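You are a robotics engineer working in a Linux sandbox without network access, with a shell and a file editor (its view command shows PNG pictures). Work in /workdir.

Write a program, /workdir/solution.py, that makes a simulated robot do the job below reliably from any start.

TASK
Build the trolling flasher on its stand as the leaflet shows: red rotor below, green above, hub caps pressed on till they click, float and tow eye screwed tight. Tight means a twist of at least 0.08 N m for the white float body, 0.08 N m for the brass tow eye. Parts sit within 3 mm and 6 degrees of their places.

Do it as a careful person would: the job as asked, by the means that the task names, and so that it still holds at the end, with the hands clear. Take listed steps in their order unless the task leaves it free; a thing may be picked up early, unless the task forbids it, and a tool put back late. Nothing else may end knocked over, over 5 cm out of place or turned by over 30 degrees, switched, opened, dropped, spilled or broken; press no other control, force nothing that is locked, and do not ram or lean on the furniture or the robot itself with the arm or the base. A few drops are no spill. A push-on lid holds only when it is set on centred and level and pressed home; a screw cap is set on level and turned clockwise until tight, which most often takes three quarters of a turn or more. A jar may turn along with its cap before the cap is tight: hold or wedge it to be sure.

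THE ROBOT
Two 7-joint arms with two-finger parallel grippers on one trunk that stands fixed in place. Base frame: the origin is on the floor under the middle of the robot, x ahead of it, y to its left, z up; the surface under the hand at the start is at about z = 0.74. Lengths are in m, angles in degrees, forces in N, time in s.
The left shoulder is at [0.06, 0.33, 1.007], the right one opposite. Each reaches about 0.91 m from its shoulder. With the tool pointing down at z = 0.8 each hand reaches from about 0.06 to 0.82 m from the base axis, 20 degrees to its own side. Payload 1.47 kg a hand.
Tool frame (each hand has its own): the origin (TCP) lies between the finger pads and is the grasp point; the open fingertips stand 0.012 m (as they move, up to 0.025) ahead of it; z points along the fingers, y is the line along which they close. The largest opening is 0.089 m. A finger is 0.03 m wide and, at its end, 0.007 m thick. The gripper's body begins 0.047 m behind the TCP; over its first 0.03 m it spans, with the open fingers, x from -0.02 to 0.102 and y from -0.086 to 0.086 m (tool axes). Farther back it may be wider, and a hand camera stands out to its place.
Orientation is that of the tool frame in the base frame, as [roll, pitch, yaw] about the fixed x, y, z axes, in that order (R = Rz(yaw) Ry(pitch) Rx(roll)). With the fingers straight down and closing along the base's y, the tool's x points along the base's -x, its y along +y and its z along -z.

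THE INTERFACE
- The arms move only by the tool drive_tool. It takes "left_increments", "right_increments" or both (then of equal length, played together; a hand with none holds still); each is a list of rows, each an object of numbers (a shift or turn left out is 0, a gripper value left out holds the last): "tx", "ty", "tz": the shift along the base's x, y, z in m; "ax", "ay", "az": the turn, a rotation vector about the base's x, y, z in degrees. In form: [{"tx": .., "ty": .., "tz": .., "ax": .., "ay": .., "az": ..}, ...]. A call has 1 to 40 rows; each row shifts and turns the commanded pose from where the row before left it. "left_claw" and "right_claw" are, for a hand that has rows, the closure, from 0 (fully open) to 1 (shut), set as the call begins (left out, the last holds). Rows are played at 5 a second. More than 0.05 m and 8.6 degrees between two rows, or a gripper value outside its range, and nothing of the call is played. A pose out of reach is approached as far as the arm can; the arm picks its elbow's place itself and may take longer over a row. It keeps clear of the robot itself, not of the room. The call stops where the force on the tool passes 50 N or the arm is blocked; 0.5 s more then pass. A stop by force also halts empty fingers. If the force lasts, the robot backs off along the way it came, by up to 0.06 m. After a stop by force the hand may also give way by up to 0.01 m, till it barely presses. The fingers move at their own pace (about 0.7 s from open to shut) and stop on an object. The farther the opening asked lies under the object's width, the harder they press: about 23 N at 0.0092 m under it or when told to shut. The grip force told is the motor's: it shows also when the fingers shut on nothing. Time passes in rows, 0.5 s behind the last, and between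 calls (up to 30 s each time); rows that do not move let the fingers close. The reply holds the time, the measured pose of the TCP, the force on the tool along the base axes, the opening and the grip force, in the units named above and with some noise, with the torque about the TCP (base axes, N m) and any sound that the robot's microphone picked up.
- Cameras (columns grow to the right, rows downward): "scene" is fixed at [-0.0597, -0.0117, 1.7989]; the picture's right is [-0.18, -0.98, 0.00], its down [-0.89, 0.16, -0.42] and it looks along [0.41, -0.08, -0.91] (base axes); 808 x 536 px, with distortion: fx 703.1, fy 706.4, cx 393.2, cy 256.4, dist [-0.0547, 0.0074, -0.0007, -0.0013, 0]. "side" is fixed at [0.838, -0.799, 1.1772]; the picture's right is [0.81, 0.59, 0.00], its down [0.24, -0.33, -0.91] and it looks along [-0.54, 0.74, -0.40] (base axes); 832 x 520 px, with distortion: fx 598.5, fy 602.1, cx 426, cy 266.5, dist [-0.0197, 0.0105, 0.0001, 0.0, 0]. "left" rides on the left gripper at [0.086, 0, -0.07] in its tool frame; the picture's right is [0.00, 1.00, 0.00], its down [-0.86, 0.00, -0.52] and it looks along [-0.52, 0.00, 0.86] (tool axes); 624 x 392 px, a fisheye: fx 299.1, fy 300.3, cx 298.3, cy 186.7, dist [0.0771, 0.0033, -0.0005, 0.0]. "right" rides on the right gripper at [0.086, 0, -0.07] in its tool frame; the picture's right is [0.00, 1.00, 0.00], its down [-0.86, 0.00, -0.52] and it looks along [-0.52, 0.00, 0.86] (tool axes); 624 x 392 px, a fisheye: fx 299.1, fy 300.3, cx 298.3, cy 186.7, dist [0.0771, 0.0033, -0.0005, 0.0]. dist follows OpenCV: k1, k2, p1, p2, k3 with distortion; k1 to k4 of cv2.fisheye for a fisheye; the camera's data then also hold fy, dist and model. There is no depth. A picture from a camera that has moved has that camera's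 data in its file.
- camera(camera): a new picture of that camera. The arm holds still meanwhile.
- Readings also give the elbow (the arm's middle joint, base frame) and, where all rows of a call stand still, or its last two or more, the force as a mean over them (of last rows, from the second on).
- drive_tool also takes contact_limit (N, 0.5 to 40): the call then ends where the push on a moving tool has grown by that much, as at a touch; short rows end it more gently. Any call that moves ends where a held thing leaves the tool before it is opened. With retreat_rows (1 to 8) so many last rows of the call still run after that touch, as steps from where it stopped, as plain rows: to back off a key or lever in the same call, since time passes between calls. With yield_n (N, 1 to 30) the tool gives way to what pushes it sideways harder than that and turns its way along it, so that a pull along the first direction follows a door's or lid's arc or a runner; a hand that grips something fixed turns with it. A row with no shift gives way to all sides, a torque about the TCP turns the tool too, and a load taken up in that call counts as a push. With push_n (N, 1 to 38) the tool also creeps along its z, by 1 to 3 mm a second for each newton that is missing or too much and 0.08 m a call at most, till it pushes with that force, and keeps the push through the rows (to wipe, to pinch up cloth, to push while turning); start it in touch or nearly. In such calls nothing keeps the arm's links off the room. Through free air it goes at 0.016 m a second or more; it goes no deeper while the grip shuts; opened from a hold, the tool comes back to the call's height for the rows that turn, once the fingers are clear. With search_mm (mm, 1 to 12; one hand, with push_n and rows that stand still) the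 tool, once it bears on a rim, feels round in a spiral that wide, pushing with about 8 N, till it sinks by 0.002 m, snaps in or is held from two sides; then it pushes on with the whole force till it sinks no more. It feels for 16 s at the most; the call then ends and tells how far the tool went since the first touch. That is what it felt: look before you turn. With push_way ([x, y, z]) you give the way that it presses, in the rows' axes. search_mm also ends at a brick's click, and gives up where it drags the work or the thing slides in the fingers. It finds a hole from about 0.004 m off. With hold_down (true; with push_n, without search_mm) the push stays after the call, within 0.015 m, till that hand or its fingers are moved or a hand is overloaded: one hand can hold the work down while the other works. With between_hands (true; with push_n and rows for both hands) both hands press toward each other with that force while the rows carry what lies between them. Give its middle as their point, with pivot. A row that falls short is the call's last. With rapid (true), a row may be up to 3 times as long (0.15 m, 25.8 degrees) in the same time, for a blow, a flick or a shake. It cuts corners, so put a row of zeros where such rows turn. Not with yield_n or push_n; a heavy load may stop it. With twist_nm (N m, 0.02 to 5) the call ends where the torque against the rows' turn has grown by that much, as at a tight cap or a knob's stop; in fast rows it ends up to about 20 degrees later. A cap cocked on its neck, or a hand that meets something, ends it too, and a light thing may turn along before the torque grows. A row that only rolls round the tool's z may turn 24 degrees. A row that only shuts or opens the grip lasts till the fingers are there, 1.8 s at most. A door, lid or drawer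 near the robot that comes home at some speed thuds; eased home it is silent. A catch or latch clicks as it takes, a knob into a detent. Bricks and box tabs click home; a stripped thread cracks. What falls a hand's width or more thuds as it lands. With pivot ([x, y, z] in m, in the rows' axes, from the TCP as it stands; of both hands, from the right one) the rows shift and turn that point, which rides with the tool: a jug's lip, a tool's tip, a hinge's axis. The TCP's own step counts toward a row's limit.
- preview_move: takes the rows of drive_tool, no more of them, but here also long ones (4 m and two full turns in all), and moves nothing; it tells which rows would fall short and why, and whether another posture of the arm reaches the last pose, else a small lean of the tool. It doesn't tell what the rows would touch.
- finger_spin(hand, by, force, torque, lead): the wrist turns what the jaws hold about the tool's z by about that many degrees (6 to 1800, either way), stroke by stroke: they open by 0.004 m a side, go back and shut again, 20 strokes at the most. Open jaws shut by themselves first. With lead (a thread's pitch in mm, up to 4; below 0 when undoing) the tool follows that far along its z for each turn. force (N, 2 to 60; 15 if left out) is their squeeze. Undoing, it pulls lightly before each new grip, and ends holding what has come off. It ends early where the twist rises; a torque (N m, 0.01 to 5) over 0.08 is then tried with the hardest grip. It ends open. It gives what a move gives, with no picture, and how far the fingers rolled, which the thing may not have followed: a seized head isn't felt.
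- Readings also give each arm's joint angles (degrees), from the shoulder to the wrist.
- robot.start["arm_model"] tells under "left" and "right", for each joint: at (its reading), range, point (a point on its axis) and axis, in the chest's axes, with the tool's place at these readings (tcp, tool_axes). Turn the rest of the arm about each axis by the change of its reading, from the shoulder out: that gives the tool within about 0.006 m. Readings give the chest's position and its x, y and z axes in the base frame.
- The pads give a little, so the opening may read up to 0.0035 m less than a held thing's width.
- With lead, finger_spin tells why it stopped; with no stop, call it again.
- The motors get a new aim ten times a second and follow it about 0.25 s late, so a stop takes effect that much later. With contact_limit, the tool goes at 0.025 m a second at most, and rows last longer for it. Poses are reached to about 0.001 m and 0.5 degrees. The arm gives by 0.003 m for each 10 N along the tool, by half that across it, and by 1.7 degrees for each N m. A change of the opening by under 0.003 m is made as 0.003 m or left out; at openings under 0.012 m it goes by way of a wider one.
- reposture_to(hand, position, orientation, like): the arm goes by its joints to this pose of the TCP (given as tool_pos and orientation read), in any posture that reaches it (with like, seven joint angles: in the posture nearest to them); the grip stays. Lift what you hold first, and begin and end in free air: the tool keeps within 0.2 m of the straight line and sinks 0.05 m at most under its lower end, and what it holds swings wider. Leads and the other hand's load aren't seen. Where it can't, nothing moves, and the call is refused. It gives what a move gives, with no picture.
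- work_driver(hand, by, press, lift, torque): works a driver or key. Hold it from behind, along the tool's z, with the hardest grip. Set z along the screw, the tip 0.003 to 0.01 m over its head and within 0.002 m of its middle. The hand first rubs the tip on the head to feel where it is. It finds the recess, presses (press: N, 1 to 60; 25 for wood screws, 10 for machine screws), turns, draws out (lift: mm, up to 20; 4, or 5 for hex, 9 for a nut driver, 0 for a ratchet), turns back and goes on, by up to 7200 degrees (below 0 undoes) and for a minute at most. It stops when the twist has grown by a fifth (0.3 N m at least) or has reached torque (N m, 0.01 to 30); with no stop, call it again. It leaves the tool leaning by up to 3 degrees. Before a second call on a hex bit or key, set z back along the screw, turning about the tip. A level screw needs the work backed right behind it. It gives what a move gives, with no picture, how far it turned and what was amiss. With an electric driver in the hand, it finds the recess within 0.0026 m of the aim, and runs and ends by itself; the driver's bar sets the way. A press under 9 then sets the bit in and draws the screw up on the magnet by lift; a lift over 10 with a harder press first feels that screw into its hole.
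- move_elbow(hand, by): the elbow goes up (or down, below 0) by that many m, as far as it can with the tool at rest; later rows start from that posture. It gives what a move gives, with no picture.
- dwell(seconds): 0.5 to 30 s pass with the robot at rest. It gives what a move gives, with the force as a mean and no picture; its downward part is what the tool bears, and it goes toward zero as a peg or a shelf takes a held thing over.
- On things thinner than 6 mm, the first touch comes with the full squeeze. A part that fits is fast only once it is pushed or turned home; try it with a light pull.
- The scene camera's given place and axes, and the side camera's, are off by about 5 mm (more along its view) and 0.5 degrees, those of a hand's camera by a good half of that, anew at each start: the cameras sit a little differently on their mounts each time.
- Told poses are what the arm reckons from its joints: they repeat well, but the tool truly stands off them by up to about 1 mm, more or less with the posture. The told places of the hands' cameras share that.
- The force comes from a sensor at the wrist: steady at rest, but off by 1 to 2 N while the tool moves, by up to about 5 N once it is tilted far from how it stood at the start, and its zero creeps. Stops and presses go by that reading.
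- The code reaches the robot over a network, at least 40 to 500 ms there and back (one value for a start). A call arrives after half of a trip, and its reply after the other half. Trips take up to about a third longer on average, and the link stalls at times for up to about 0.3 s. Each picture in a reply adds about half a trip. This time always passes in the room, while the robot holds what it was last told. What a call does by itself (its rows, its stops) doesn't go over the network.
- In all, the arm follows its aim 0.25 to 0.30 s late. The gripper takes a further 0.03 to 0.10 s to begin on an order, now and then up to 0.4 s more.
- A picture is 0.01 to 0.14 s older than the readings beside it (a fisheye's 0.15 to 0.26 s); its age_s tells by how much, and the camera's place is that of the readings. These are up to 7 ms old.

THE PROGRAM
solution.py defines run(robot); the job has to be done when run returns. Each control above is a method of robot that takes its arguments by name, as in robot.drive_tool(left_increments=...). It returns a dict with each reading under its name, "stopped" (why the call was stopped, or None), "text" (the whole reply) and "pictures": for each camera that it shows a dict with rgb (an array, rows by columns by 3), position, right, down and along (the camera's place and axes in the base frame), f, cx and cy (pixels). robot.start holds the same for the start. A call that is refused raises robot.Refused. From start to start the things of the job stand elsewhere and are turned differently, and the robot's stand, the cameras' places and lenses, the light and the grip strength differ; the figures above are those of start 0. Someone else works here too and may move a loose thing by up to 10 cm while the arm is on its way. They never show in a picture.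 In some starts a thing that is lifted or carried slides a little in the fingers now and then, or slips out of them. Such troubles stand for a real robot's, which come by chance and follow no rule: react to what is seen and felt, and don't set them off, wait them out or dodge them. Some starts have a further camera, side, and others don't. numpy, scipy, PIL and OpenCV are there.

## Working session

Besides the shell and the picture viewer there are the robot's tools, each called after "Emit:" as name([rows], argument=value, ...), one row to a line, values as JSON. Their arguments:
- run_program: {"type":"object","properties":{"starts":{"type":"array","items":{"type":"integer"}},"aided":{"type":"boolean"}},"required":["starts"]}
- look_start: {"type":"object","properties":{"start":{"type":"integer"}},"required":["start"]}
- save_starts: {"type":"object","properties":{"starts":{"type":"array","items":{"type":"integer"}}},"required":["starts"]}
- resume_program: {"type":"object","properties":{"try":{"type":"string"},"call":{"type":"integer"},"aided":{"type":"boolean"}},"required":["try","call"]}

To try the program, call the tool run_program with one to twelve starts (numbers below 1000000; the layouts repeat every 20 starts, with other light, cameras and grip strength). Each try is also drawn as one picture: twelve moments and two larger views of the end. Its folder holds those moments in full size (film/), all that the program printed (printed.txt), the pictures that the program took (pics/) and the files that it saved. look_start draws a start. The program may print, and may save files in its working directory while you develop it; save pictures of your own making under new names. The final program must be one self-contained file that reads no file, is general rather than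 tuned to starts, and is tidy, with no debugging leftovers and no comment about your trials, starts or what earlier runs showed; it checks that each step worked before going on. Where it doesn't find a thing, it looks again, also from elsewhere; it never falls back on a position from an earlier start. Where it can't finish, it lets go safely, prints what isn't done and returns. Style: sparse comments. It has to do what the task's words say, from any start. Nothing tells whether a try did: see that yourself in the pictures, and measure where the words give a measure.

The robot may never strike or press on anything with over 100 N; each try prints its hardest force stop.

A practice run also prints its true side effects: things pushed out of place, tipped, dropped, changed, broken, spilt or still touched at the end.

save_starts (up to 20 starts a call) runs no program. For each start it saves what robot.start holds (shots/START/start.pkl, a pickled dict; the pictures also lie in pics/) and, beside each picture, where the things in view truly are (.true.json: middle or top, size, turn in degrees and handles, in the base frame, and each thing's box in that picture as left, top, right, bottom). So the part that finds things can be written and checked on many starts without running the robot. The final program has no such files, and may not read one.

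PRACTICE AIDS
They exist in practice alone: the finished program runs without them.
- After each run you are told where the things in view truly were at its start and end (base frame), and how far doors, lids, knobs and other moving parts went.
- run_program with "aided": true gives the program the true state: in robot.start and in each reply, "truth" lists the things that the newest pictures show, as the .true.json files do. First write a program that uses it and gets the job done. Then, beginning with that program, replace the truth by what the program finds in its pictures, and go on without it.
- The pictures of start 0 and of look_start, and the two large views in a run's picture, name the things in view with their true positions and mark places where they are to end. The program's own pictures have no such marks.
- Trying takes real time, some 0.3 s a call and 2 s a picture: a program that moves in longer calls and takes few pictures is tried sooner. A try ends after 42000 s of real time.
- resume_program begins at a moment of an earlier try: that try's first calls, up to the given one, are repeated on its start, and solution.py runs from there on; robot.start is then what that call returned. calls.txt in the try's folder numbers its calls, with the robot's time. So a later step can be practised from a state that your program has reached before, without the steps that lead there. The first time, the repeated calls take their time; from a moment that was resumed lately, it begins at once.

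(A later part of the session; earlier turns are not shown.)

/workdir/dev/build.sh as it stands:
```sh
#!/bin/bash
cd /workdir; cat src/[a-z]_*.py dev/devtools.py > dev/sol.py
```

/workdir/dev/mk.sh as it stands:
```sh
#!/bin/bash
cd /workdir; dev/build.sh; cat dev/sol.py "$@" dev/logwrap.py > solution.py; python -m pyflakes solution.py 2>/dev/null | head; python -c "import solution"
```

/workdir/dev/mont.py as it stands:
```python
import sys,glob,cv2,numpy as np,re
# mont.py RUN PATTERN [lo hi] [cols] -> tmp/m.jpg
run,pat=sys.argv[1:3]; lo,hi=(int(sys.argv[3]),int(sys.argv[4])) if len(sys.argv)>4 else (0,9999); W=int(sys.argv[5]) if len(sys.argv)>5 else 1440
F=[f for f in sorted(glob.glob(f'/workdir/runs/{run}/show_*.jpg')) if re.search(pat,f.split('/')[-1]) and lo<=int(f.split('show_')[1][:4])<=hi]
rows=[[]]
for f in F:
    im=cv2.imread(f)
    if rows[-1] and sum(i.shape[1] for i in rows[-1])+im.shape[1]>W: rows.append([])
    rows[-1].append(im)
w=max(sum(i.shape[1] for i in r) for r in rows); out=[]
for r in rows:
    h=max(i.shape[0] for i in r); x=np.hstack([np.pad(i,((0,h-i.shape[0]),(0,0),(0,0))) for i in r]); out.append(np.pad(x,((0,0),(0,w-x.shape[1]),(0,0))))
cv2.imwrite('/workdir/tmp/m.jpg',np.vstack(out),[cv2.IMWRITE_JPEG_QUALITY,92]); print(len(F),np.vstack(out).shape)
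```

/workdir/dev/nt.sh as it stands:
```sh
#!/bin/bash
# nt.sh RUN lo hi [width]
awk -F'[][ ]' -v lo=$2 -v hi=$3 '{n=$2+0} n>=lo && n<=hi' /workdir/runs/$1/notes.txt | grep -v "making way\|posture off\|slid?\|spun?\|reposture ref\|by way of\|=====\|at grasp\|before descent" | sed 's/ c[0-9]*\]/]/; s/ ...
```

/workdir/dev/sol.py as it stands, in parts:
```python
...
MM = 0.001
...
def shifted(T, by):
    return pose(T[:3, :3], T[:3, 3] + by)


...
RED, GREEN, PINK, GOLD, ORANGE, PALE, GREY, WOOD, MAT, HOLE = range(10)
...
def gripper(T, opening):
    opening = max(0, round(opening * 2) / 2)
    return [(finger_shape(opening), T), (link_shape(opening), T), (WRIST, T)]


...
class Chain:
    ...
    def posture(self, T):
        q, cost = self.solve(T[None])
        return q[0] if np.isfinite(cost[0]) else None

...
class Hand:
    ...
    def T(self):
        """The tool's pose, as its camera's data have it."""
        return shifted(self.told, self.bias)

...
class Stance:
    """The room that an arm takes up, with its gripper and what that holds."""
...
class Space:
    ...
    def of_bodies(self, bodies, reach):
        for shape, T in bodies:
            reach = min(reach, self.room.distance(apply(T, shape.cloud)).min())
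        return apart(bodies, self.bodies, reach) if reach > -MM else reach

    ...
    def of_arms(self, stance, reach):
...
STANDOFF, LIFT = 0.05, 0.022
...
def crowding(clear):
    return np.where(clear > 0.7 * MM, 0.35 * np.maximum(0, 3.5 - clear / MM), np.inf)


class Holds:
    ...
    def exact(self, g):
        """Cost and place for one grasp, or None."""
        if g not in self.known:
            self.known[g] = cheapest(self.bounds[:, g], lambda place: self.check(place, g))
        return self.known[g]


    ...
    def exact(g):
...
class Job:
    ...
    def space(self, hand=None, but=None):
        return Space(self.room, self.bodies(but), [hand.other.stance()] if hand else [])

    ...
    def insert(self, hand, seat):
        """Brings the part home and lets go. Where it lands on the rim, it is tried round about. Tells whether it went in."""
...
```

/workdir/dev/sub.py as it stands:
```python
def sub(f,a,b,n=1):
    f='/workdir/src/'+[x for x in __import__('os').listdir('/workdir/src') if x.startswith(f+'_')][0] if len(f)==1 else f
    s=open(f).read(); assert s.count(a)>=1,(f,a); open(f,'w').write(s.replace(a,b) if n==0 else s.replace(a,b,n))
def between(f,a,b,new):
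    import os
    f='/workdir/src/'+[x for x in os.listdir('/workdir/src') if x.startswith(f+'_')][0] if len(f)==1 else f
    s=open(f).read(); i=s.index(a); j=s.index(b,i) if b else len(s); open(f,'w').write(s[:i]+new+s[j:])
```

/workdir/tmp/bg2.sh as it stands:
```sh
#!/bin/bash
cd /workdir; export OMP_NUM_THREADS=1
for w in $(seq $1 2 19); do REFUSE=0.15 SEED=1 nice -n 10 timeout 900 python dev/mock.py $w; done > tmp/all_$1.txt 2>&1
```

```bash
cd /workdir; export OMP_NUM_THREADS=1; cat > tmp/ed.py <<'EOF'
import sys; sys.path.insert(0,'/workdir/dev')
from sub import sub,between
sub('j',"for a in range(0, 180, 30)]]","for a in range(0, 180, 15)]]")
between('j',"        way = Z if self.setting else -T[:3, 2]","    def exact(self, g):",'''        way = Z if self.setting else -T[:3, 2]
        for shift in (0 * Z, 0.012 * way, 0.028 * way, STANDOFF * way, LIFT * Z):
            if near > 0.7 * MM:
                bodies = gripper(shifted(T, shift), opening)
                near = min(near, self.space.of_bodies(bodies[1:], 0.008) - 0.003, self.space.of_bodies(bodies[:1], 0.004))
        if near <= 0.7 * MM:
            return None
        chain, out = self.hand.chain, shifted(T, 1.1 * STANDOFF * way)
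        there = chain.posture(out)
        if there is not None and np.abs(there - q).max() < 45:
            near = min(near, *(self.space.of_arms(Stance(chain, *at, opening), 0.004) for at in ((T, q), (out, there))))
            if near > 0.7 * MM:
                return max(self.bounds[place, g], self.loose[place, g] + crowding(near)), self.places[place]

''')
sub('d',"""                for c in {PINK: (PINK, RED), GREY: (GREY, PALE), PALE: (PALE, GOLD), ORANGE: (ORANGE, GOLD)}.get(colour, (colour,)):
""","""                for c in (colour, {PINK: RED, GREY: PALE, PALE: GOLD, ORANGE: GOLD}.get(colour, colour)):
""")
sub('k',"""STEPS = [('keel', 16), ('bead', 48), ('red hub', 60), *[('red vane', 72)] * 4, ('red cap', 84.5), ('float', 96.7),
         ('bead', 140.7), ('green hub', 152.7), *[('green vane', 164.7)] * 4, ('green cap', 177.2), ('bead', 187.6), ('eye', 201.2)]
""","""STEPS = [('keel', 16), ('bead', 48), ('red hub', 60), *[('red vane', 72)] * 4, ('red cap', 84.5), ('float', 96.7),
         ('bead', 140.7), ('green hub', 152.7), *[('green vane', 164.7)] * 4, ('green cap', 177.2), ('bead', 187.6),
         ('eye', 201.2)]
""")
sub('l',"lambda hand: 0, lambda hand, g: (0,))","lambda _: 0, lambda *_: (0,))")
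EOF
python tmp/ed.py; dev/build.sh; python dev/strip.py; nohup tmp/bg2.sh 0 >/dev/null 2>&1 & nohup tmp/bg2.sh 1 > /dev/null 2>&1 & sleep 560; cat /workdir/tmp/all_0.txt /workdir/tmp/all_1.txt | cut -c1-200
```

```text
undefined []
2612 lines; longest 130 over 130: 0
start 0 The flasher is built.
  sim 963 calls 622 pics 137 twists [0.42, 0.35] cpu 75
start 2 The flasher is built.
  sim 971 calls 629 pics 137 twists [0.42, 0.35] cpu 72
start 4 The flasher is built.
  sim 969 calls 621 pics 139 twists [0.42, 0.35] cpu 68
start 6 The flasher is built.
  sim 974 calls 636 pics 139 twists [0.41, 0.35] cpu 70
start 8 The flasher is built.
  sim 1062 calls 672 pics 144 twists [0.42, 0.35] cpu 73
[506 t774 c55] SETBACK Setback the green vane had to be moved into the open
start 10 The flasher is built.
  sim 846 calls 558 pics 129 twists [0.42, 0.34] cpu 64
start 12 The flasher is built.
  sim 1003 calls 647 pics 144 twists [0.42, 0.34] cpu 76
[495 t737 c57] SETBACK Setback the green vane had to be moved into the open
start 1 The flasher is built.
  sim 1065 calls 685 pics 140 twists [0.41, 0.35] cpu 68
[585 t860 c61] SETBACK Setback the eye had to be moved into the open
start 3 The flasher is built.
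  sim 960 calls 630 pics 138 twists [0.36, 0.35] cpu 74
[553 t805 c69] SETBACK Setback the eye had to be moved into the open
start 5 The flasher is built.
  sim 1077 calls 690 pics 149 twists [0.42, 0.35] cpu 82
[494 t741 c58] SETBACK Setback the green vane had to be moved into the open
[610 t913 c76] SETBACK Setback the eye had to be moved into the open
start 7     [('red vane', 0, np.float64(-1.7))] room [np.float64(6.0), np.float64(42.9), np.float64(94.4)] o 8.021715768166136 [0.329 0.086 0.777]
  HIT 175 left rows -1.7 things/hands/arms [-1.7  5.  15. ]
The flasher is built.
  sim 1027 calls 666 pics 150 twists [0.42, 0.35] cpu 81
[182 t255 c21] SETBACK Setback the red vane had to be moved into the open
[186 t261 c23] SETBACK Lost the red vane is not where it was
[203 t284 c26] SETBACK Setback the red vane had to be moved into the open
[220 t311 c30] SETBACK Setback the red vane had to be moved into the open
start 9 The flasher is built.
  sim 912 calls 598 pics 135 twists [0.42, 0.34] cpu 70
start 11 The flasher is built.
  sim 943 calls 610 pics 136 twists [0.42, 0.35] cpu 73
[535 t790 c67] SETBACK Setback the eye had to be moved into the open
start 13 The flasher is built.
  sim 974 calls 647 pics 143 twists [0.42, 0.35] cpu 74
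[164 t214 c20] SETBACK Setback the red vane had to be moved into the open
[573 t830 c69] SETBACK Setback the eye had to be moved into the open
```

```bash
cd /workdir; sleep 200; tail -n 12 tmp/all_0.txt | grep -A3 -E 'start 1[468]' | cut -c1-150; grep -A4 -E 'start 1[579]' tmp/all_1.txt | cut -c1-150; pgrep -af mock.py; rm -rf tmp/src_c13; cp -r src tmp/src_c13; rm -f tmp/resume.txt; dev/mk.sh
```

```text
start 14 The flasher is built.
  sim 1067 calls 694 pics 154 twists [0.42, 0.34] cpu 79
[156 t213 c20] SETBACK Setback the red vane had to be moved into the open
[207 t283 c26] SETBACK Setback the red vane had to be moved into the open
--
start 16 The flasher is built.
  sim 940 calls 601 pics 133 twists [0.42, 0.35] cpu 65
start 18 The flasher is built.
  sim 976 calls 635 pics 138 twists [0.42, 0.35] cpu 74
[561 t822 c67] SETBACK Setback the eye had to be moved into the open
start 15     [('green vane', 0, np.float64(-0.4)), ('green vane', 0, np.float64(-0.8))] room [np.float64(168.7), np.float64(203.8), np.float64(215.7)]
  HIT 475 right rows -0.8 things/hands/arms [-0.8  5.  15. ]
The flasher is built.
  sim 957 calls 616 pics 133 twists [0.42, 0.34] cpu 68
start 17 The flasher is built.
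  sim 976 calls 637 pics 141 twists [0.42, 0.35] cpu 73
[166 t226 c20] SETBACK Setback the red vane had to be moved into the open
[562 t823 c68] SETBACK Setback the eye had to be moved into the open
7200 timeout 900 python dev/mock.py 19
```

Emit:
run_program(starts=[131,132,138,135,123,127])

```text
start 131: the program ran to its end; ended at 1350 s after 766 calls; force stops 0; side effects: none; picture: runs/018_start131/film.png
truly, at the start (base frame, m): rigging stand middle [0.418, 0.061, 0.756], turned -90.0 degrees; yellow keel weight middle [0.453, 0.186, 0.783], turned -53.0 degrees; pink spacer bead middle [0.458, 0.456, 0.758], turned -51.0 degrees; pink spacer bead middle [0.391, 0.156, 0.746], turned -55.0 degrees; pink spacer bead middle [0.329, -0.085, 0.758], turned -125.0 degrees; red rotor hub middle [0.32, 0.339, 0.761], turned -90.0 degrees; red leaf vane middle [0.561, 0.504, 0.753], turned 9.0 degrees; red leaf vane middle [0.516, 0.361, 0.766], turned -4.0 degrees; red leaf vane middle [0.511, 0.299, 0.766], turned -4.0 degrees; red leaf vane middle [0.506, 0.238, 0.766], turned -4.0 degrees; green rotor hub middle [0.309, -0.287, 0.76], turned -26.0 degrees; green leaf vane middle [0.507, -0.107, 0.766], turned 0.0 degrees; green leaf vane middle [0.507, -0.169, 0.766], turned 0.0 degrees; green leaf vane middle [0.507, -0.231, 0.766], turned 0.0 degrees; green leaf vane middle [0.383, -0.347, 0.752], turned -97.0 degrees; red hub cap middle [0.398, 0.353, 0.757], turned -94.0 degrees
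truly, at the end (base frame, m): rigging stand middle [0.418, 0.061, 0.756], turned -90.0 degrees; yellow keel weight middle [0.418, 0.061, 0.799], turned -91.0 degrees; pink spacer bead middle [0.418, 0.061, 0.935], turned -77.0 degrees; pink spacer bead middle [0.419, 0.061, 0.887], turned 161.0 degrees; pink spacer bead middle [0.418, 0.061, 0.794], turned 50.0 degrees; red rotor hub middle [0.418, 0.061, 0.812], turned -89.0 degrees; red leaf vane middle [0.419, 0.008, 0.814], turned -89.0 degrees; red leaf vane middle [0.472, 0.062, 0.814], turned 1.0 degrees; red leaf vane middle [0.365, 0.061, 0.814], turned -180.0 degrees; red leaf vane middle [0.418, 0.115, 0.814], turned 91.0 degrees; green rotor hub middle [0.418, 0.061, 0.905], turned -89.0 degrees; green leaf vane middle [0.471, 0.062, 0.906], turned 1.0 degrees; green leaf vane middle [0.419, 0.007, 0.906], turned -89.0 degrees; green leaf vane middle [0.364, 0.059, 0.906], turned -179.0 degrees; green leaf vane middle [0.416, 0.114, 0.906], turned 92.0 degrees; red hub cap middle [0.418, 0.061, 0.83], turned 152.0 degrees
The flasher is built.
cpu 140 calls 766 MB 402

start 132: the program ran to its end; ended at 1357 s after 838 calls; force stops 0; side effects: none; picture: runs/018_start132/film.png
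truly, at the start (base frame, m): rigging stand middle [0.42, 0.07, 0.756], turned -71.0 degrees; yellow keel weight middle [0.407, 0.142, 0.754], turned -167.0 degrees; pink spacer bead middle [0.331, 0.33, 0.758], turned 149.0 degrees; pink spacer bead middle [0.434, 0.232, 0.758], turned 156.0 degrees; pink spacer bead middle [0.435, -0.163, 0.758], turned 12.0 degrees; red rotor hub middle [0.367, 0.463, 0.764], turned 28.0 degrees; red leaf vane middle [0.459, 0.462, 0.762], turned 54.0 degrees; red leaf vane middle [0.506, 0.371, 0.766], turned 0.0 degrees; red leaf vane middle [0.506, 0.309, 0.766], turned 0.0 degrees; red leaf vane middle [0.506, 0.247, 0.766], turned 0.0 degrees; green rotor hub middle [0.327, -0.338, 0.762], turned -78.0 degrees; green leaf vane middle [0.309, -0.08, 0.75], turned 97.0 degrees; green leaf vane middle [0.507, -0.169, 0.766], turned 0.0 degrees; green leaf vane middle [0.469, -0.258, 0.764], turned -144.0 degrees; green leaf vane middle [0.301, -0.249, 0.752], turned 169.0 degrees; red hub cap middle [0.39, 0.354, 0.757], turned -90.0 degrees
truly, at the end (base frame, m): rigging stand middle [0.421, 0.07, 0.756], turned -71.0 degrees; yellow keel weight middle [0.421, 0.07, 0.799], turned -73.0 degrees; pink spacer bead middle [0.421, 0.07, 0.887], turned 20.0 degrees; pink spacer bead middle [0.42, 0.069, 0.934], turned -23.0 degrees; pink spacer bead middle [0.421, 0.069, 0.794], turned 168.0 degrees; red rotor hub middle [0.421, 0.07, 0.812], turned 10.0 degrees; red leaf vane middle [0.43, 0.017, 0.814], turned -80.0 degrees; red leaf vane middle [0.368, 0.061, 0.814], turned -170.0 degrees; red leaf vane middle [0.412, 0.123, 0.814], turned 100.0 degrees; red leaf vane middle [0.473, 0.079, 0.814], turned 9.0 degrees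; green rotor hub middle [0.421, 0.069, 0.905], turned -167.0 degrees; green leaf vane middle [0.433, 0.017, 0.906], turned -77.0 degrees; green leaf vane middle [0.474, 0.081, 0.906], turned 12.0 degrees; green leaf vane middle [0.369, 0.057, 0.907], turned -167.0 degrees; green leaf vane middle [0.409, 0.122, 0.906], turned 102.0 degrees; red hub cap middle [0.421, 0.07, 0.83], turned 92.0 degrees
The flasher is built.
cpu 156 calls 838 MB 357

start 138: the program ran to its end; ended at 1625 s after 862 calls; force stops 0; side effects: none; picture: runs/018_start138/film.png
truly, at the start (base frame, m): rigging stand middle [0.435, 0.055, 0.756], turned 36.0 degrees; yellow keel weight middle [0.416, 0.173, 0.783], turned 24.0 degrees; pink spacer bead middle [0.362, 0.509, 0.746], turned -159.0 degrees; pink spacer bead middle [0.469, 0.178, 0.746], turned -164.0 degrees; pink spacer bead middle [0.336, -0.098, 0.758], turned 122.0 degrees; red rotor hub middle [0.39, 0.428, 0.764], turned -90.0 degrees; red leaf vane middle [0.435, 0.528, 0.75], turned 109.0 degrees; red leaf vane middle [0.506, 0.371, 0.766], turned 0.0 degrees; red leaf vane middle [0.506, 0.309, 0.766], turned 0.0 degrees; red leaf vane middle [0.43, 0.254, 0.758], turned 74.0 degrees; green rotor hub middle [0.288, -0.245, 0.752], turned -30.0 degrees; green leaf vane middle [0.507, -0.107, 0.766], turned 0.0 degrees; green leaf vane middle [0.507, -0.169, 0.766], turned 0.0 degrees; green leaf vane middle [0.507, -0.231, 0.766], turned 0.0 degrees; green leaf vane middle [0.494, -0.356, 0.754], turned -134.0 degrees; red hub cap middle [0.39, 0.354, 0.757], turned -90.0 degrees
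truly, at the end (base frame, m): rigging stand middle [0.363, 0.04, 0.756], turned 37.0 degrees; yellow keel weight middle [0.363, 0.04, 0.799], turned -145.0 degrees; pink spacer bead middle [0.363, 0.039, 0.794], turned -82.0 degrees; pink spacer bead middle [0.363, 0.039, 0.887], turned 154.0 degrees; pink spacer bead middle [0.363, 0.04, 0.934], turned 13.0 degrees; red rotor hub middle [0.363, 0.04, 0.812], turned -146.0 degrees; red leaf vane middle [0.333, 0.085, 0.814], turned 124.0 degrees; red leaf vane middle [0.318, 0.011, 0.814], turned -147.0 degrees; red leaf vane middle [0.407, 0.071, 0.814], turned 35.0 degrees; red leaf vane middle [0.393, -0.004, 0.814], turned -56.0 degrees; green rotor hub middle [0.363, 0.039, 0.905], turned -59.0 degrees; green leaf vane middle [0.316, 0.013, 0.906], turned -151.0 degrees; green leaf vane middle [0.409, 0.066, 0.906], turned 30.0 degrees; green leaf vane middle [0.336, 0.086, 0.906], turned 119.0 degrees; green leaf vane middle [0.389, -0.007, 0.906], turned -61.0 degrees; red hub cap middle [0.363, 0.04, 0.83], turned -125.0 degrees
The flasher is built.
cpu 132 calls 862 MB 363

start 135: the program ran to its end; ended at 1389 s after 710 calls; force stops 0; side effects: none; picture: runs/018_start135/film.png
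truly, at the start (base frame, m): rigging stand middle [0.435, 0.057, 0.756], turned 34.0 degrees; yellow keel weight middle [0.357, 0.211, 0.795], turned -105.0 degrees; pink spacer bead middle [0.298, 0.298, 0.758], turned -104.0 degrees; pink spacer bead middle [0.393, 0.191, 0.746], turned -167.0 degrees; pink spacer bead middle [0.285, -0.082, 0.758], turned -2.0 degrees; red rotor hub middle [0.327, 0.436, 0.764], turned 13.0 degrees; red leaf vane middle [0.52, 0.453, 0.75], turned -91.0 degrees; red leaf vane middle [0.456, 0.371, 0.766], turned 0.0 degrees; red leaf vane middle [0.456, 0.309, 0.766], turned 0.0 degrees; red leaf vane middle [0.456, 0.247, 0.766], turned 0.0 degrees; green rotor hub middle [0.27, -0.322, 0.763], turned -175.0 degrees; green leaf vane middle [0.452, -0.084, 0.762], turned 92.0 degrees; green leaf vane middle [0.457, -0.169, 0.766], turned 0.0 degrees; green leaf vane middle [0.457, -0.231, 0.766], turned 0.0 degrees; green leaf vane middle [0.457, -0.293, 0.766], turned 0.0 degrees; red hub cap middle [0.34, 0.354, 0.757], turned -90.0 degrees
truly, at the end (base frame, m): rigging stand middle [0.435, 0.057, 0.756], turned 34.0 degrees; yellow keel weight middle [0.435, 0.057, 0.799], turned -147.0 degrees; pink spacer bead middle [0.435, 0.057, 0.934], turned -90.0 degrees; pink spacer bead middle [0.435, 0.057, 0.887], turned 16.0 degrees; pink spacer bead middle [0.435, 0.057, 0.794], turned 14.0 degrees; red rotor hub middle [0.435, 0.057, 0.812], turned -146.0 degrees; red leaf vane middle [0.404, 0.102, 0.814], turned 125.0 degrees; red leaf vane middle [0.479, 0.087, 0.814], turned 34.0 degrees; red leaf vane middle [0.39, 0.028, 0.814], turned -147.0 degrees; red leaf vane middle [0.464, 0.012, 0.814], turned -57.0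 degrees; green rotor hub middle [0.435, 0.057, 0.905], turned 122.0 degrees; green leaf vane middle [0.389, 0.03, 0.906], turned -149.0 degrees; green leaf vane middle [0.406, 0.103, 0.906], turned 122.0 degrees; green leaf vane middle [0.48, 0.086, 0.906], turned 32.0 degrees; green leaf vane middle [0.462, 0.012, 0.906], turned -59.0 degrees; red hub cap middle [0.435, 0.057, 0.83], turned 126.0 degrees
The flasher is built.
cpu 121 calls 710 MB 369

start 123: the program ran to its end; ended at 1166 s after 728 calls; force stops 0; side effects: none; picture: runs/018_start123/film.png
truly, at the start (base frame, m): rigging stand middle [0.337, 0.042, 0.756], turned 111.0 degrees; yellow keel weight middle [0.35, 0.211, 0.795], turned -19.0 degrees; pink spacer bead middle [0.388, 0.303, 0.758], turned -107.0 degrees; pink spacer bead middle [0.421, 0.189, 0.746], turned -146.0 degrees; pink spacer bead middle [0.285, -0.103, 0.758], turned -169.0 degrees; red rotor hub middle [0.361, 0.445, 0.764], turned -178.0 degrees; red leaf vane middle [0.282, 0.511, 0.75], turned 147.0 degrees; red leaf vane middle [0.456, 0.371, 0.766], turned 0.0 degrees; red leaf vane middle [0.456, 0.309, 0.766], turned 0.0 degrees; red leaf vane middle [0.456, 0.247, 0.766], turned 0.0 degrees; green rotor hub middle [0.34, -0.288, 0.764], turned -90.0 degrees; green leaf vane middle [0.457, -0.107, 0.766], turned 0.0 degrees; green leaf vane middle [0.501, -0.189, 0.761], turned 54.0 degrees; green leaf vane middle [0.224, -0.215, 0.75], turned -105.0 degrees; green leaf vane middle [0.438, -0.334, 0.752], turned -105.0 degrees; red hub cap middle [0.34, 0.354, 0.757], turned -90.0 degrees
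truly, at the end (base frame, m): rigging stand middle [0.337, 0.042, 0.756], turned 111.0 degrees; yellow keel weight middle [0.337, 0.042, 0.799], turned -71.0 degrees; pink spacer bead middle [0.337, 0.042, 0.934], turned 143.0 degrees; pink spacer bead middle [0.338, 0.042, 0.794], turned 129.0 degrees; pink spacer bead middle [0.337, 0.042, 0.887], turned 43.0 degrees; red rotor hub middle [0.337, 0.042, 0.812], turned 13.0 degrees; red leaf vane middle [0.285, 0.03, 0.814], turned -167.0 degrees; red leaf vane middle [0.325, 0.094, 0.814], turned 103.0 degrees; red leaf vane middle [0.349, -0.01, 0.814], turned -77.0 degrees; red leaf vane middle [0.389, 0.054, 0.814], turned 13.0 degrees; green rotor hub middle [0.337, 0.042, 0.905], turned 16.0 degrees; green leaf vane middle [0.351, -0.01, 0.906], turned -75.0 degrees; green leaf vane middle [0.322, 0.093, 0.906], turned 106.0 degrees; green leaf vane middle [0.285, 0.027, 0.906], turned -164.0 degrees; green leaf vane middle [0.388, 0.056, 0.906], turned 16.0 degrees; red hub cap middle [0.337, 0.042, 0.83], turned -31.0 degrees
The flasher is built.
cpu 129 calls 728 MB 374

start 127: the program ran to its end; ended at 1397 s after 778 calls; force stops 0; side effects: none; picture: runs/018_start127/film.png
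truly, at the start (base frame, m): rigging stand middle [0.42, -0.02, 0.756], turned 173.0 degrees; yellow keel weight middle [0.436, 0.049, 0.758], turned -74.0 degrees; pink spacer bead middle [0.463, 0.407, 0.746], turned 119.0 degrees; pink spacer bead middle [0.325, 0.078, 0.747], turned 21.0 degrees; pink spacer bead middle [0.31, -0.205, 0.758], turned -90.0 degrees; red rotor hub middle [0.318, 0.331, 0.764], turned -14.0 degrees; red leaf vane middle [0.289, 0.425, 0.75], turned 92.0 degrees; red leaf vane middle [0.457, 0.271, 0.766], turned 0.0 degrees; red leaf vane middle [0.457, 0.209, 0.766], turned 0.0 degrees; red leaf vane middle [0.342, 0.133, 0.759], turned 85.0 degrees; green rotor hub middle [0.292, -0.415, 0.764], turned 170.0 degrees; green leaf vane middle [0.457, -0.207, 0.766], turned 0.0 degrees; green leaf vane middle [0.457, -0.269, 0.766], turned 0.0 degrees; green leaf vane middle [0.457, -0.331, 0.766], turned 0.0 degrees; green leaf vane middle [0.524, -0.398, 0.758], turned 38.0 degrees; red hub cap middle [0.34, 0.254, 0.757], turned -90.0 degrees
truly, at the end (base frame, m): rigging stand middle [0.42, -0.02, 0.756], turned 173.0 degrees; yellow keel weight middle [0.42, -0.02, 0.799], turned -9.0 degrees; pink spacer bead middle [0.421, -0.02, 0.794], turned 58.0 degrees; pink spacer bead middle [0.421, -0.02, 0.934], turned -115.0 degrees; red rotor hub middle [0.42, -0.02, 0.812], turned 171.0 degrees; red leaf vane middle [0.428, 0.033, 0.814], turned 81.0 degrees; red leaf vane middle [0.367, -0.012, 0.814], turned 171.0 degrees; red leaf vane middle [0.473, -0.028, 0.814], turned -9.0 degrees; red leaf vane middle [0.411, -0.073, 0.814], turned -99.0 degrees; green rotor hub middle [0.421, -0.02, 0.905], turned 79.0 degrees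; green leaf vane middle [0.473, -0.03, 0.907], turned -11.0 degrees; green leaf vane middle [0.411, -0.073, 0.907], turned -101.0 degrees; green leaf vane middle [0.368, -0.011, 0.906], turned 169.0 degrees; green leaf vane middle [0.43, 0.032, 0.907], turned 81.0 degrees; red hub cap middle [0.42, -0.02, 0.83], turned 11.0 degrees; green hub cap middle [0.421, -0.02, 0.922], turned -74.0 degrees
The flasher is built.
cpu 135 calls 778 MB 393
```

```bash
cd /workdir; cat dev/rv.sh; dev/rv.sh 018 | cut -c1-230
```

```text
#!/bin/bash
cd /workdir
for r in runs/$1*; do echo == ${r#runs/}; grep -E "SETBACK|pulled|way out|Traceback" $r/notes.txt | cut -c1-110 | sed 's/ c[0-9]*\]/]/'; echo -n "presses: "; grep -E "pressed|freed" $r/notes.txt | awk '{printf "%s %s %s; ", $4,$5,($NF=="snap"?"snap":"")}'; echo; echo -n "twists: "; awk '/stroke/{l=$0; s=1; next} /====|wrench|on tower|SETBACK/{if(s){split(l,a," "); printf "%s ",a[7]}; s=0} END{if(s){split(l,a," "); printf "%s ",a[7]}; print ""}' $r/notes.txt; echo -n "downs per descent: "; awk '/before descent/{if(n)printf "%d ",n; n=0} /\] down/{n++} END{print n}' $r/notes.txt; done
== 018_start123
[71 t102] SETBACK Lost the bead is not where it was
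[323 t466] pulled 90.0 -3.1
[638 t984] SETBACK Setback the eye had to be moved into the open
[680 t1050] pulled 90.0 -3.9
presses: freed 1.08 ; pressed 22 snap; pressed 22 snap; 
twists: 0.03 0.28 0.27 
downs per descent: 7 1 1 1 1 1 1 7 1 1 1 1 1 1 1 1 1 1
== 018_start127
[60 t106] SETBACK Lost the bead has been moved
[259 t446] SETBACK Setback the red vane had to be moved into the open
[371 t641] pulled 90.0 -2.8
[571 t1006] SETBACK Lost the green vane slipped out of the fingers
[729 t1274] pulled 90.0 -4.0
presses: pressed 22 snap; freed 0.98 ; pressed 22 snap; 
twists: 0.02 0.36 0.38 
downs per descent: 1 1 1 1 1 1 1 1 1 1 1 1 1 1 1 1 1 1
== 018_start131
[224 t359] SETBACK Lost the red cap is not where it was
[317 t514] pulled 90.0 -2.5
[571 t980] SETBACK Lost the bead slipped out of the fingers
[640 t1099] SETBACK Setback the eye had to be moved into the open
[652 t1115] SETBACK Lost the eye slipped out of the fingers
[718 t1228] pulled 90.0 -3.7
presses: freed 1.02 ; pressed 22 snap; freed 0.36 ; pressed 22 snap; 
twists: 0.01 0.22 0.18 
downs per descent: 1 1 1 1 1 1 1 1 1 3 1 1 1 1 1 1 1 1
== 018_start132
[72 t114] SETBACK Lost the bead slipped out of the fingers
[328 t501] pulled 90.0 -2.7
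[521 t828] SETBACK Lost the green vane is not where it was
[556 t876] SETBACK Lost the green vane has been moved
[669 t1046] SETBACK Lost the bead slipped out of the fingers
[716 t1116] SETBACK Setback the bead had to be moved into the open
[786 t1237] pulled 90.0 -3.8
presses: pressed 22 ; pressed 31 snap; freed 0.59 ; pressed 22 snap; 
twists: 0.01 0.18 0.3 
downs per descent: 1 1 1 1 1 1 1 2 1 2 1 1 1 1 1 1 1 1
== 018_start135
[180 t332] SETBACK Setback the right arm was held up
[183 t336] SETBACK Lost the right arm was held up
[325 t608] pulled 90.0 -2.5
[659 t1257] pulled 90.0 -3.9
presses: freed 1.6 ; pressed 22 ; pressed 31 snap; freed 1.66 ; pressed 22 snap; 
twists: 0.02 0.44 0.63 
downs per descent: 1 1 1 1 1 1 1 1 1 1 1 1 1 1 1 1 1 1
== 018_start138
[47 t92] SETBACK Lost the stand is not as it was
[158 t291] SETBACK Setback the bead does not go in
[201 t359] SETBACK Setback the bead does not go in
[243 t425] SETBACK Setback the bead does not go in
[475 t835] pulled 90.0 -2.9
[776 t1426] SETBACK Setback the eye had to be moved into the open
[810 t1493] pulled 90.0 -3.4
presses: freed 1.08 ; pressed 22 ; pressed 31 snap; freed 1.47 ; pressed 22 snap; 
twists: 0.02 0.18 0.44 
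downs per descent: 1 19 19 19 1 1 1 1 1 1 1 1 1 1 1 1 1 1 1 3 1
```

```bash
cd /workdir; dev/nt.sh 018_start135 168 192 210; echo; grep -E 'stroke' runs/018_start135/notes.txt | tail -22 | awk '{printf "%s/%s ", $6, $7}'; echo; grep heard runs/018*/notes.txt | grep -v snap | cut -c1-100; echo; dev/nt.sh 018_start138 40 125 200
```

```text
[168 t304] hand over 1.8 width 12 q 1.31 at [0.33 0.29 0.87]
[172 t314] replan right 22.8
[174 t318] replan right 24.5
[176 t323] replan right 16.4
[178 t328] replan right 16.2
[180 t332] SETBACK Setback the right arm was held up
[180 t332] hand over 1.8 width 12 q 1.31 at [0.33 0.29 0.87]
[182 t335] glide off [ -0.81 -11.25 9.24] [0.4 0.3 0.1]
[183 t336] glide off [ -0.71 -11.45 9.54] [0.4 0.2 0. ]
[183 t336] SETBACK Lost the right arm was held up
[185 t343] put down [0.39 0.43 0.76] up [-0. -0.97 0.26] drop 1.0 [ 0.52 -0.19 -0.09]

-8.25/0.15 -6.25/0.44 90.0/0.01 90.0/0.01 90.0/0.02 90.0/-0.0 90.0/0.01 90.0/0.02 90.0/-0.0 -19.71/-0.07 -17.71/0.02 -15.71/0.04 -13.71/0.09 -11.71/0.1 -9.71/0.1 -7.71/0.13 -5.71/0.14 -3.71/0.15 -1.71/0.15 0.29/0.14 2.29/0.17 4.29/0.63 
runs/018_start127/notes.txt:[571 t1006 c106] heard thud
runs/018_start131/notes.txt:[696 t1182 c133] heard pop

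[41 t83] shut 12.0 of 12 [ 0. -0.1 0.2] 27.8
[47 t92] sight [ 5.31 -2.24 2.53] [-0.79 -0.72 -0.73] apart [-3.37 -1.56 1.93] 0.41 0.09
[47 t92] SETBACK Lost the stand is not as it was
[49 t101] put down [0.29 0.19 0.74] up [0. 0. 1.] drop 1.0 [ 0.24 -0.16 -0.39]
[77 t135] stand refitted 180.03 -280.6 [0.36 0.04]
[77 t135] survey [0.36 0.04] 36.66 [('red hub', [390, 431, 759], 0, 3247), ('red cap', [390, 357, 754], 0, 1731), ('red vane', [445, 497, 748], 74, 1173), ('red vane', [472, 311, 768], 2, 1202), ('red
[82 t162] examined keel flat 896.47 moved [-0.41 -0.66 0.13] tilt 0.23 0.08 0.87 0.51
[82 t162] plan 0.6 left width 12 q 0.35 lean 14.97 set model
[84 t165] last look [ 0.8 -0.48 0.55] 0.1 0.83 0.79
[87 t171] shut 12.0 of 12 [-0.1 -0.5 0.6] 28.4
[93 t180] sight [-0.37 -0.42 0.99] [-0. -0.24 -0.05] apart [0.1 0.64 0.03] 0.95 0.62
[93 t180] grip left [-0.96 0.02 -0.11] [-0.15 -1.6 0.47] judge 0.81 0.62 opening 12.0
[95 t186] stopped left stopped in row 12 : touch
[95 t186] down [-0.31 -0.15 0.11] [-0.1 -0.2 0.1]
[99 t188] on tower keel [ 0.3 0.23 -0.95] [0.19 0.04 0.62] 0.84 0.81
[107 t202] examined bead free 226.28 moved [-1.16 0.04 1.96] tilt 0.01 107.35 0.97 0.3
[107 t202] plan 3.83 left width 14.8 q 1.54 lean 27.66 set model
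[109 t207] last look [-0.43 -0.12 0.26] 1.09 0.96 0.51
[112 t213] shut 14.7 of 14.8 [ 0. -0.2 -0.2] 27.5
[119 t226] sight [0.56 0.79 0.42] [-0.58 -0.22 0.42] apart [ 0.03 -0.24 -0.14] 0.9 0.71
[119 t226] grip left [-1.99 0.09 1.09] [ 0.19 6.27 -0.19] judge 0.89 0.52 opening 14.7
[119 t226] ranged 0.0
[121 t231] stopped left stopped in row 5 : touch
[121 t231] down [-0.2 -0.71 57.03] [ 0.1 0.9 -1.4]
[123 t234] stopped left stopped in row 6 : touch
[123 t234] down [ 0.09 -0.14 56.99] [ 0.1 0.5 -0.5]
[125 t237] stopped left stopped in row 5 : touch
[125 t237] down [-0.42 -1.63 56.88] [ 0.3 0.7 -0.7]
```

```bash
cd /workdir; export OMP_NUM_THREADS=1; python dev/mont.py 018_start138 '*' 100 290 | tail -2; dev/nt.sh 018_start138 243 300 170 | grep -v stopped; awk '{n=substr($1,2)+0; if(n>=168&&n<=192) print}' runs/018_start135/notes.txt | cut -c1-220
```

```text
[243 t425] SETBACK Setback the bead does not go in
[247 t437] put down [0.37 0.18 0.75] up [1. 0. 0.] drop 1.0 [ 0.34 0.06 -0.2 ]
[255 t448] examined bead free 243.17 moved [0.45 0.45 0.65] tilt 90.03 170.16 0.98 0.42
[255 t448] plan 1.83 left width 14.8 q 1.5 lean 9.84 set model
[257 t453] last look [0.38 0.78 1.68] 2.12 0.99 0.76
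[260 t459] shut 14.7 of 14.8 [ 0.1 -0.4 0.5] 28.0
[267 t468] sight [-0.18 -0.05 -0.57] [ 0.26 -0.89 -0.46] apart [ 0.27 -0.83 0.61] 0.8 0.72
[267 t468] grip left [-1.75 0.11 3.54] [ 0.43 -2.49 0. ] judge 0.98 0.61 opening 14.7
[267 t468] ranged 0.0
[269 t477] down [0.78 0.24 1.41] [-0.1 -0.2 0.2]
[273 t479] on tower bead [-0.27 0.45 0.15] [-1.01 0.52 2.2 ] 0.88 0.61
[279 t491] flip -353.08
[279 t491] examined red hub flat 2026.8 moved [-1.03 -0.68 0.37] tilt 0.1 0.32 0.84 0.58
[279 t491] plan 1.19 left width 15 q 1.19 lean 0.32 set model
[281 t495] last look [ 0.49 -0.11 0.4 ] 0.18 0.99 0.8
[284 t502] shut 14.5 of 15 [ 0.1 -0.4 0.3] 27.8
[292 t515] sight [-0.09 -0.47 0.15] [-0.24 -0.21 1.14] apart [ 0.86 -0.36 0.09] 0.84 0.72
[292 t515] grip left [-0.48 0.06 -0.59] [0.17 0.21 0.22] judge 0.96 0.66 opening 14.5
[292 t515] flip -114.6
[294 t523] down [-0.09 -0.22 0.34] [-0.5 0.5 3.7]
[298 t526] on tower red hub [-0.77 -0.34 0.87] [-0.13 0.77 -1.96] 0.98 0.79
[168 t304 c46] ======== step 5 red vane ['left']
[168 t304 c47] hand over 1.8 width 12 q 1.31 at [0.33 0.29 0.87]
[170 t310 c47] reposture refused 0.25 [ 23.4 22.2 2.7 103.1 26.8 66.3 57.5] [ 79.16 12.37 -2.07 110.15 -55.1 36.77 -36.65]
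[172 t314 c47] replan right 22.8
[172 t314 c47] reposture refused 0.33 [ 32.2 19.9 7.3 104.9 4. 58.7 35.4] [ 81.03 12.46 -2.12 115.76 -61.79 35.06 -27.07]
[174 t318 c47] replan right 24.5
[174 t318 c47] reposture refused 0.33 [ 41.3 17.6 11.8 108.7 -20.5 51.1 16.8] [ 81.03 12.46 -2.12 115.76 -61.79 35.06 -27.07]
[176 t323 c47] replan right 16.4
[176 t323 c47] reposture refused 0.5 [ 47.3 16.6 15.1 110.3 -36.9 47.3 4.3] [ 81.03 12.46 -2.12 115.76 -61.79 35.06 -27.07]
[178 t328 c47] replan right 16.2
[178 t328 c47] reposture refused 1 [ 53. 15.1 18.8 112.9 -53.1 43.1 -9. ] [ 81.03 12.46 -2.12 115.76 -61.79 35.06 -27.07]
[180 t332 c47] SETBACK Setback the right arm was held up
[180 t332 c47] ======== step 5 red vane ['left']
[180 t332 c47] hand over 1.8 width 12 q 1.31 at [0.33 0.29 0.87]
[182 t335 c47] glide off [ -0.81 -11.25 9.24] [0.4 0.3 0.1]
[183 t336 c47] glide off [ -0.71 -11.45 9.54] [0.4 0.2 0. ]
[183 t336 c47] SETBACK Lost the right arm was held up
[185 t343 c47] put down [0.39 0.43 0.76] up [-0. -0.97 0.26] drop 1.0 [ 0.52 -0.19 -0.09]
[188 t347 c47] making way for leftTraceback (most recent call last):
  File "/workdir/dev/mont.py", line 4, in <module>
    F=[f for f in sorted(glob.glob(f'/workdir/runs/{run}/show_*.jpg')) if re.search(pat,f.split('/')[-1]) and lo<=int(f.split('show_')[1][:4])<=hi]
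                                                                          ~~~~~~~~~^^^^^^^^^^^^^^^^^^^^^^
    return _compile(pattern, flags).search(string)
           ~~~~~~~~^^^^^^^^^^^^^^^^
    p = _compiler.compile(pattern, flags)
    p = _parser.parse(p, flags)
    p = _parse_sub(source, state, flags & SRE_FLAG_VERBOSE, 0)
    itemsappend(_parse(source, state, verbose, nested + 1,
                ~~~~~~^^^^^^^^^^^^^^^^^^^^^^^^^^^^^^^^^^^^
                       not nested and not items))
                       ^^^^^^^^^^^^^^^^^^^^^^^^^
    raise source.error("nothing to repeat",
                       source.tell() - here + len(this))
re.PatternError: nothing to repeat at position 0
```

View /workdir/tmp/m.jpg

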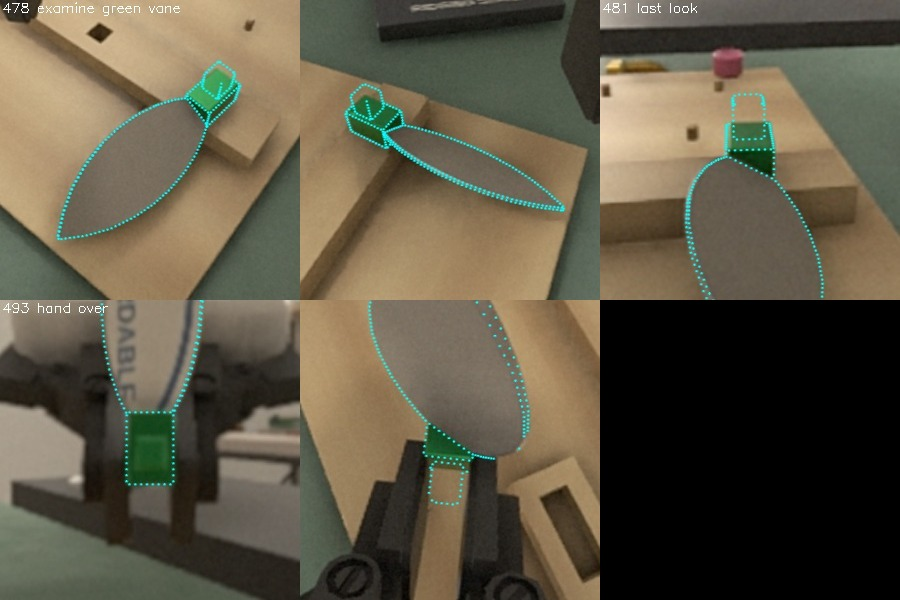

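```bash
cd /workdir; export OMP_NUM_THREADS=1; python dev/mont.py 018_start138 '.' 100 275 | tail -2
```

```text
9 (1740, 1440, 3)
```

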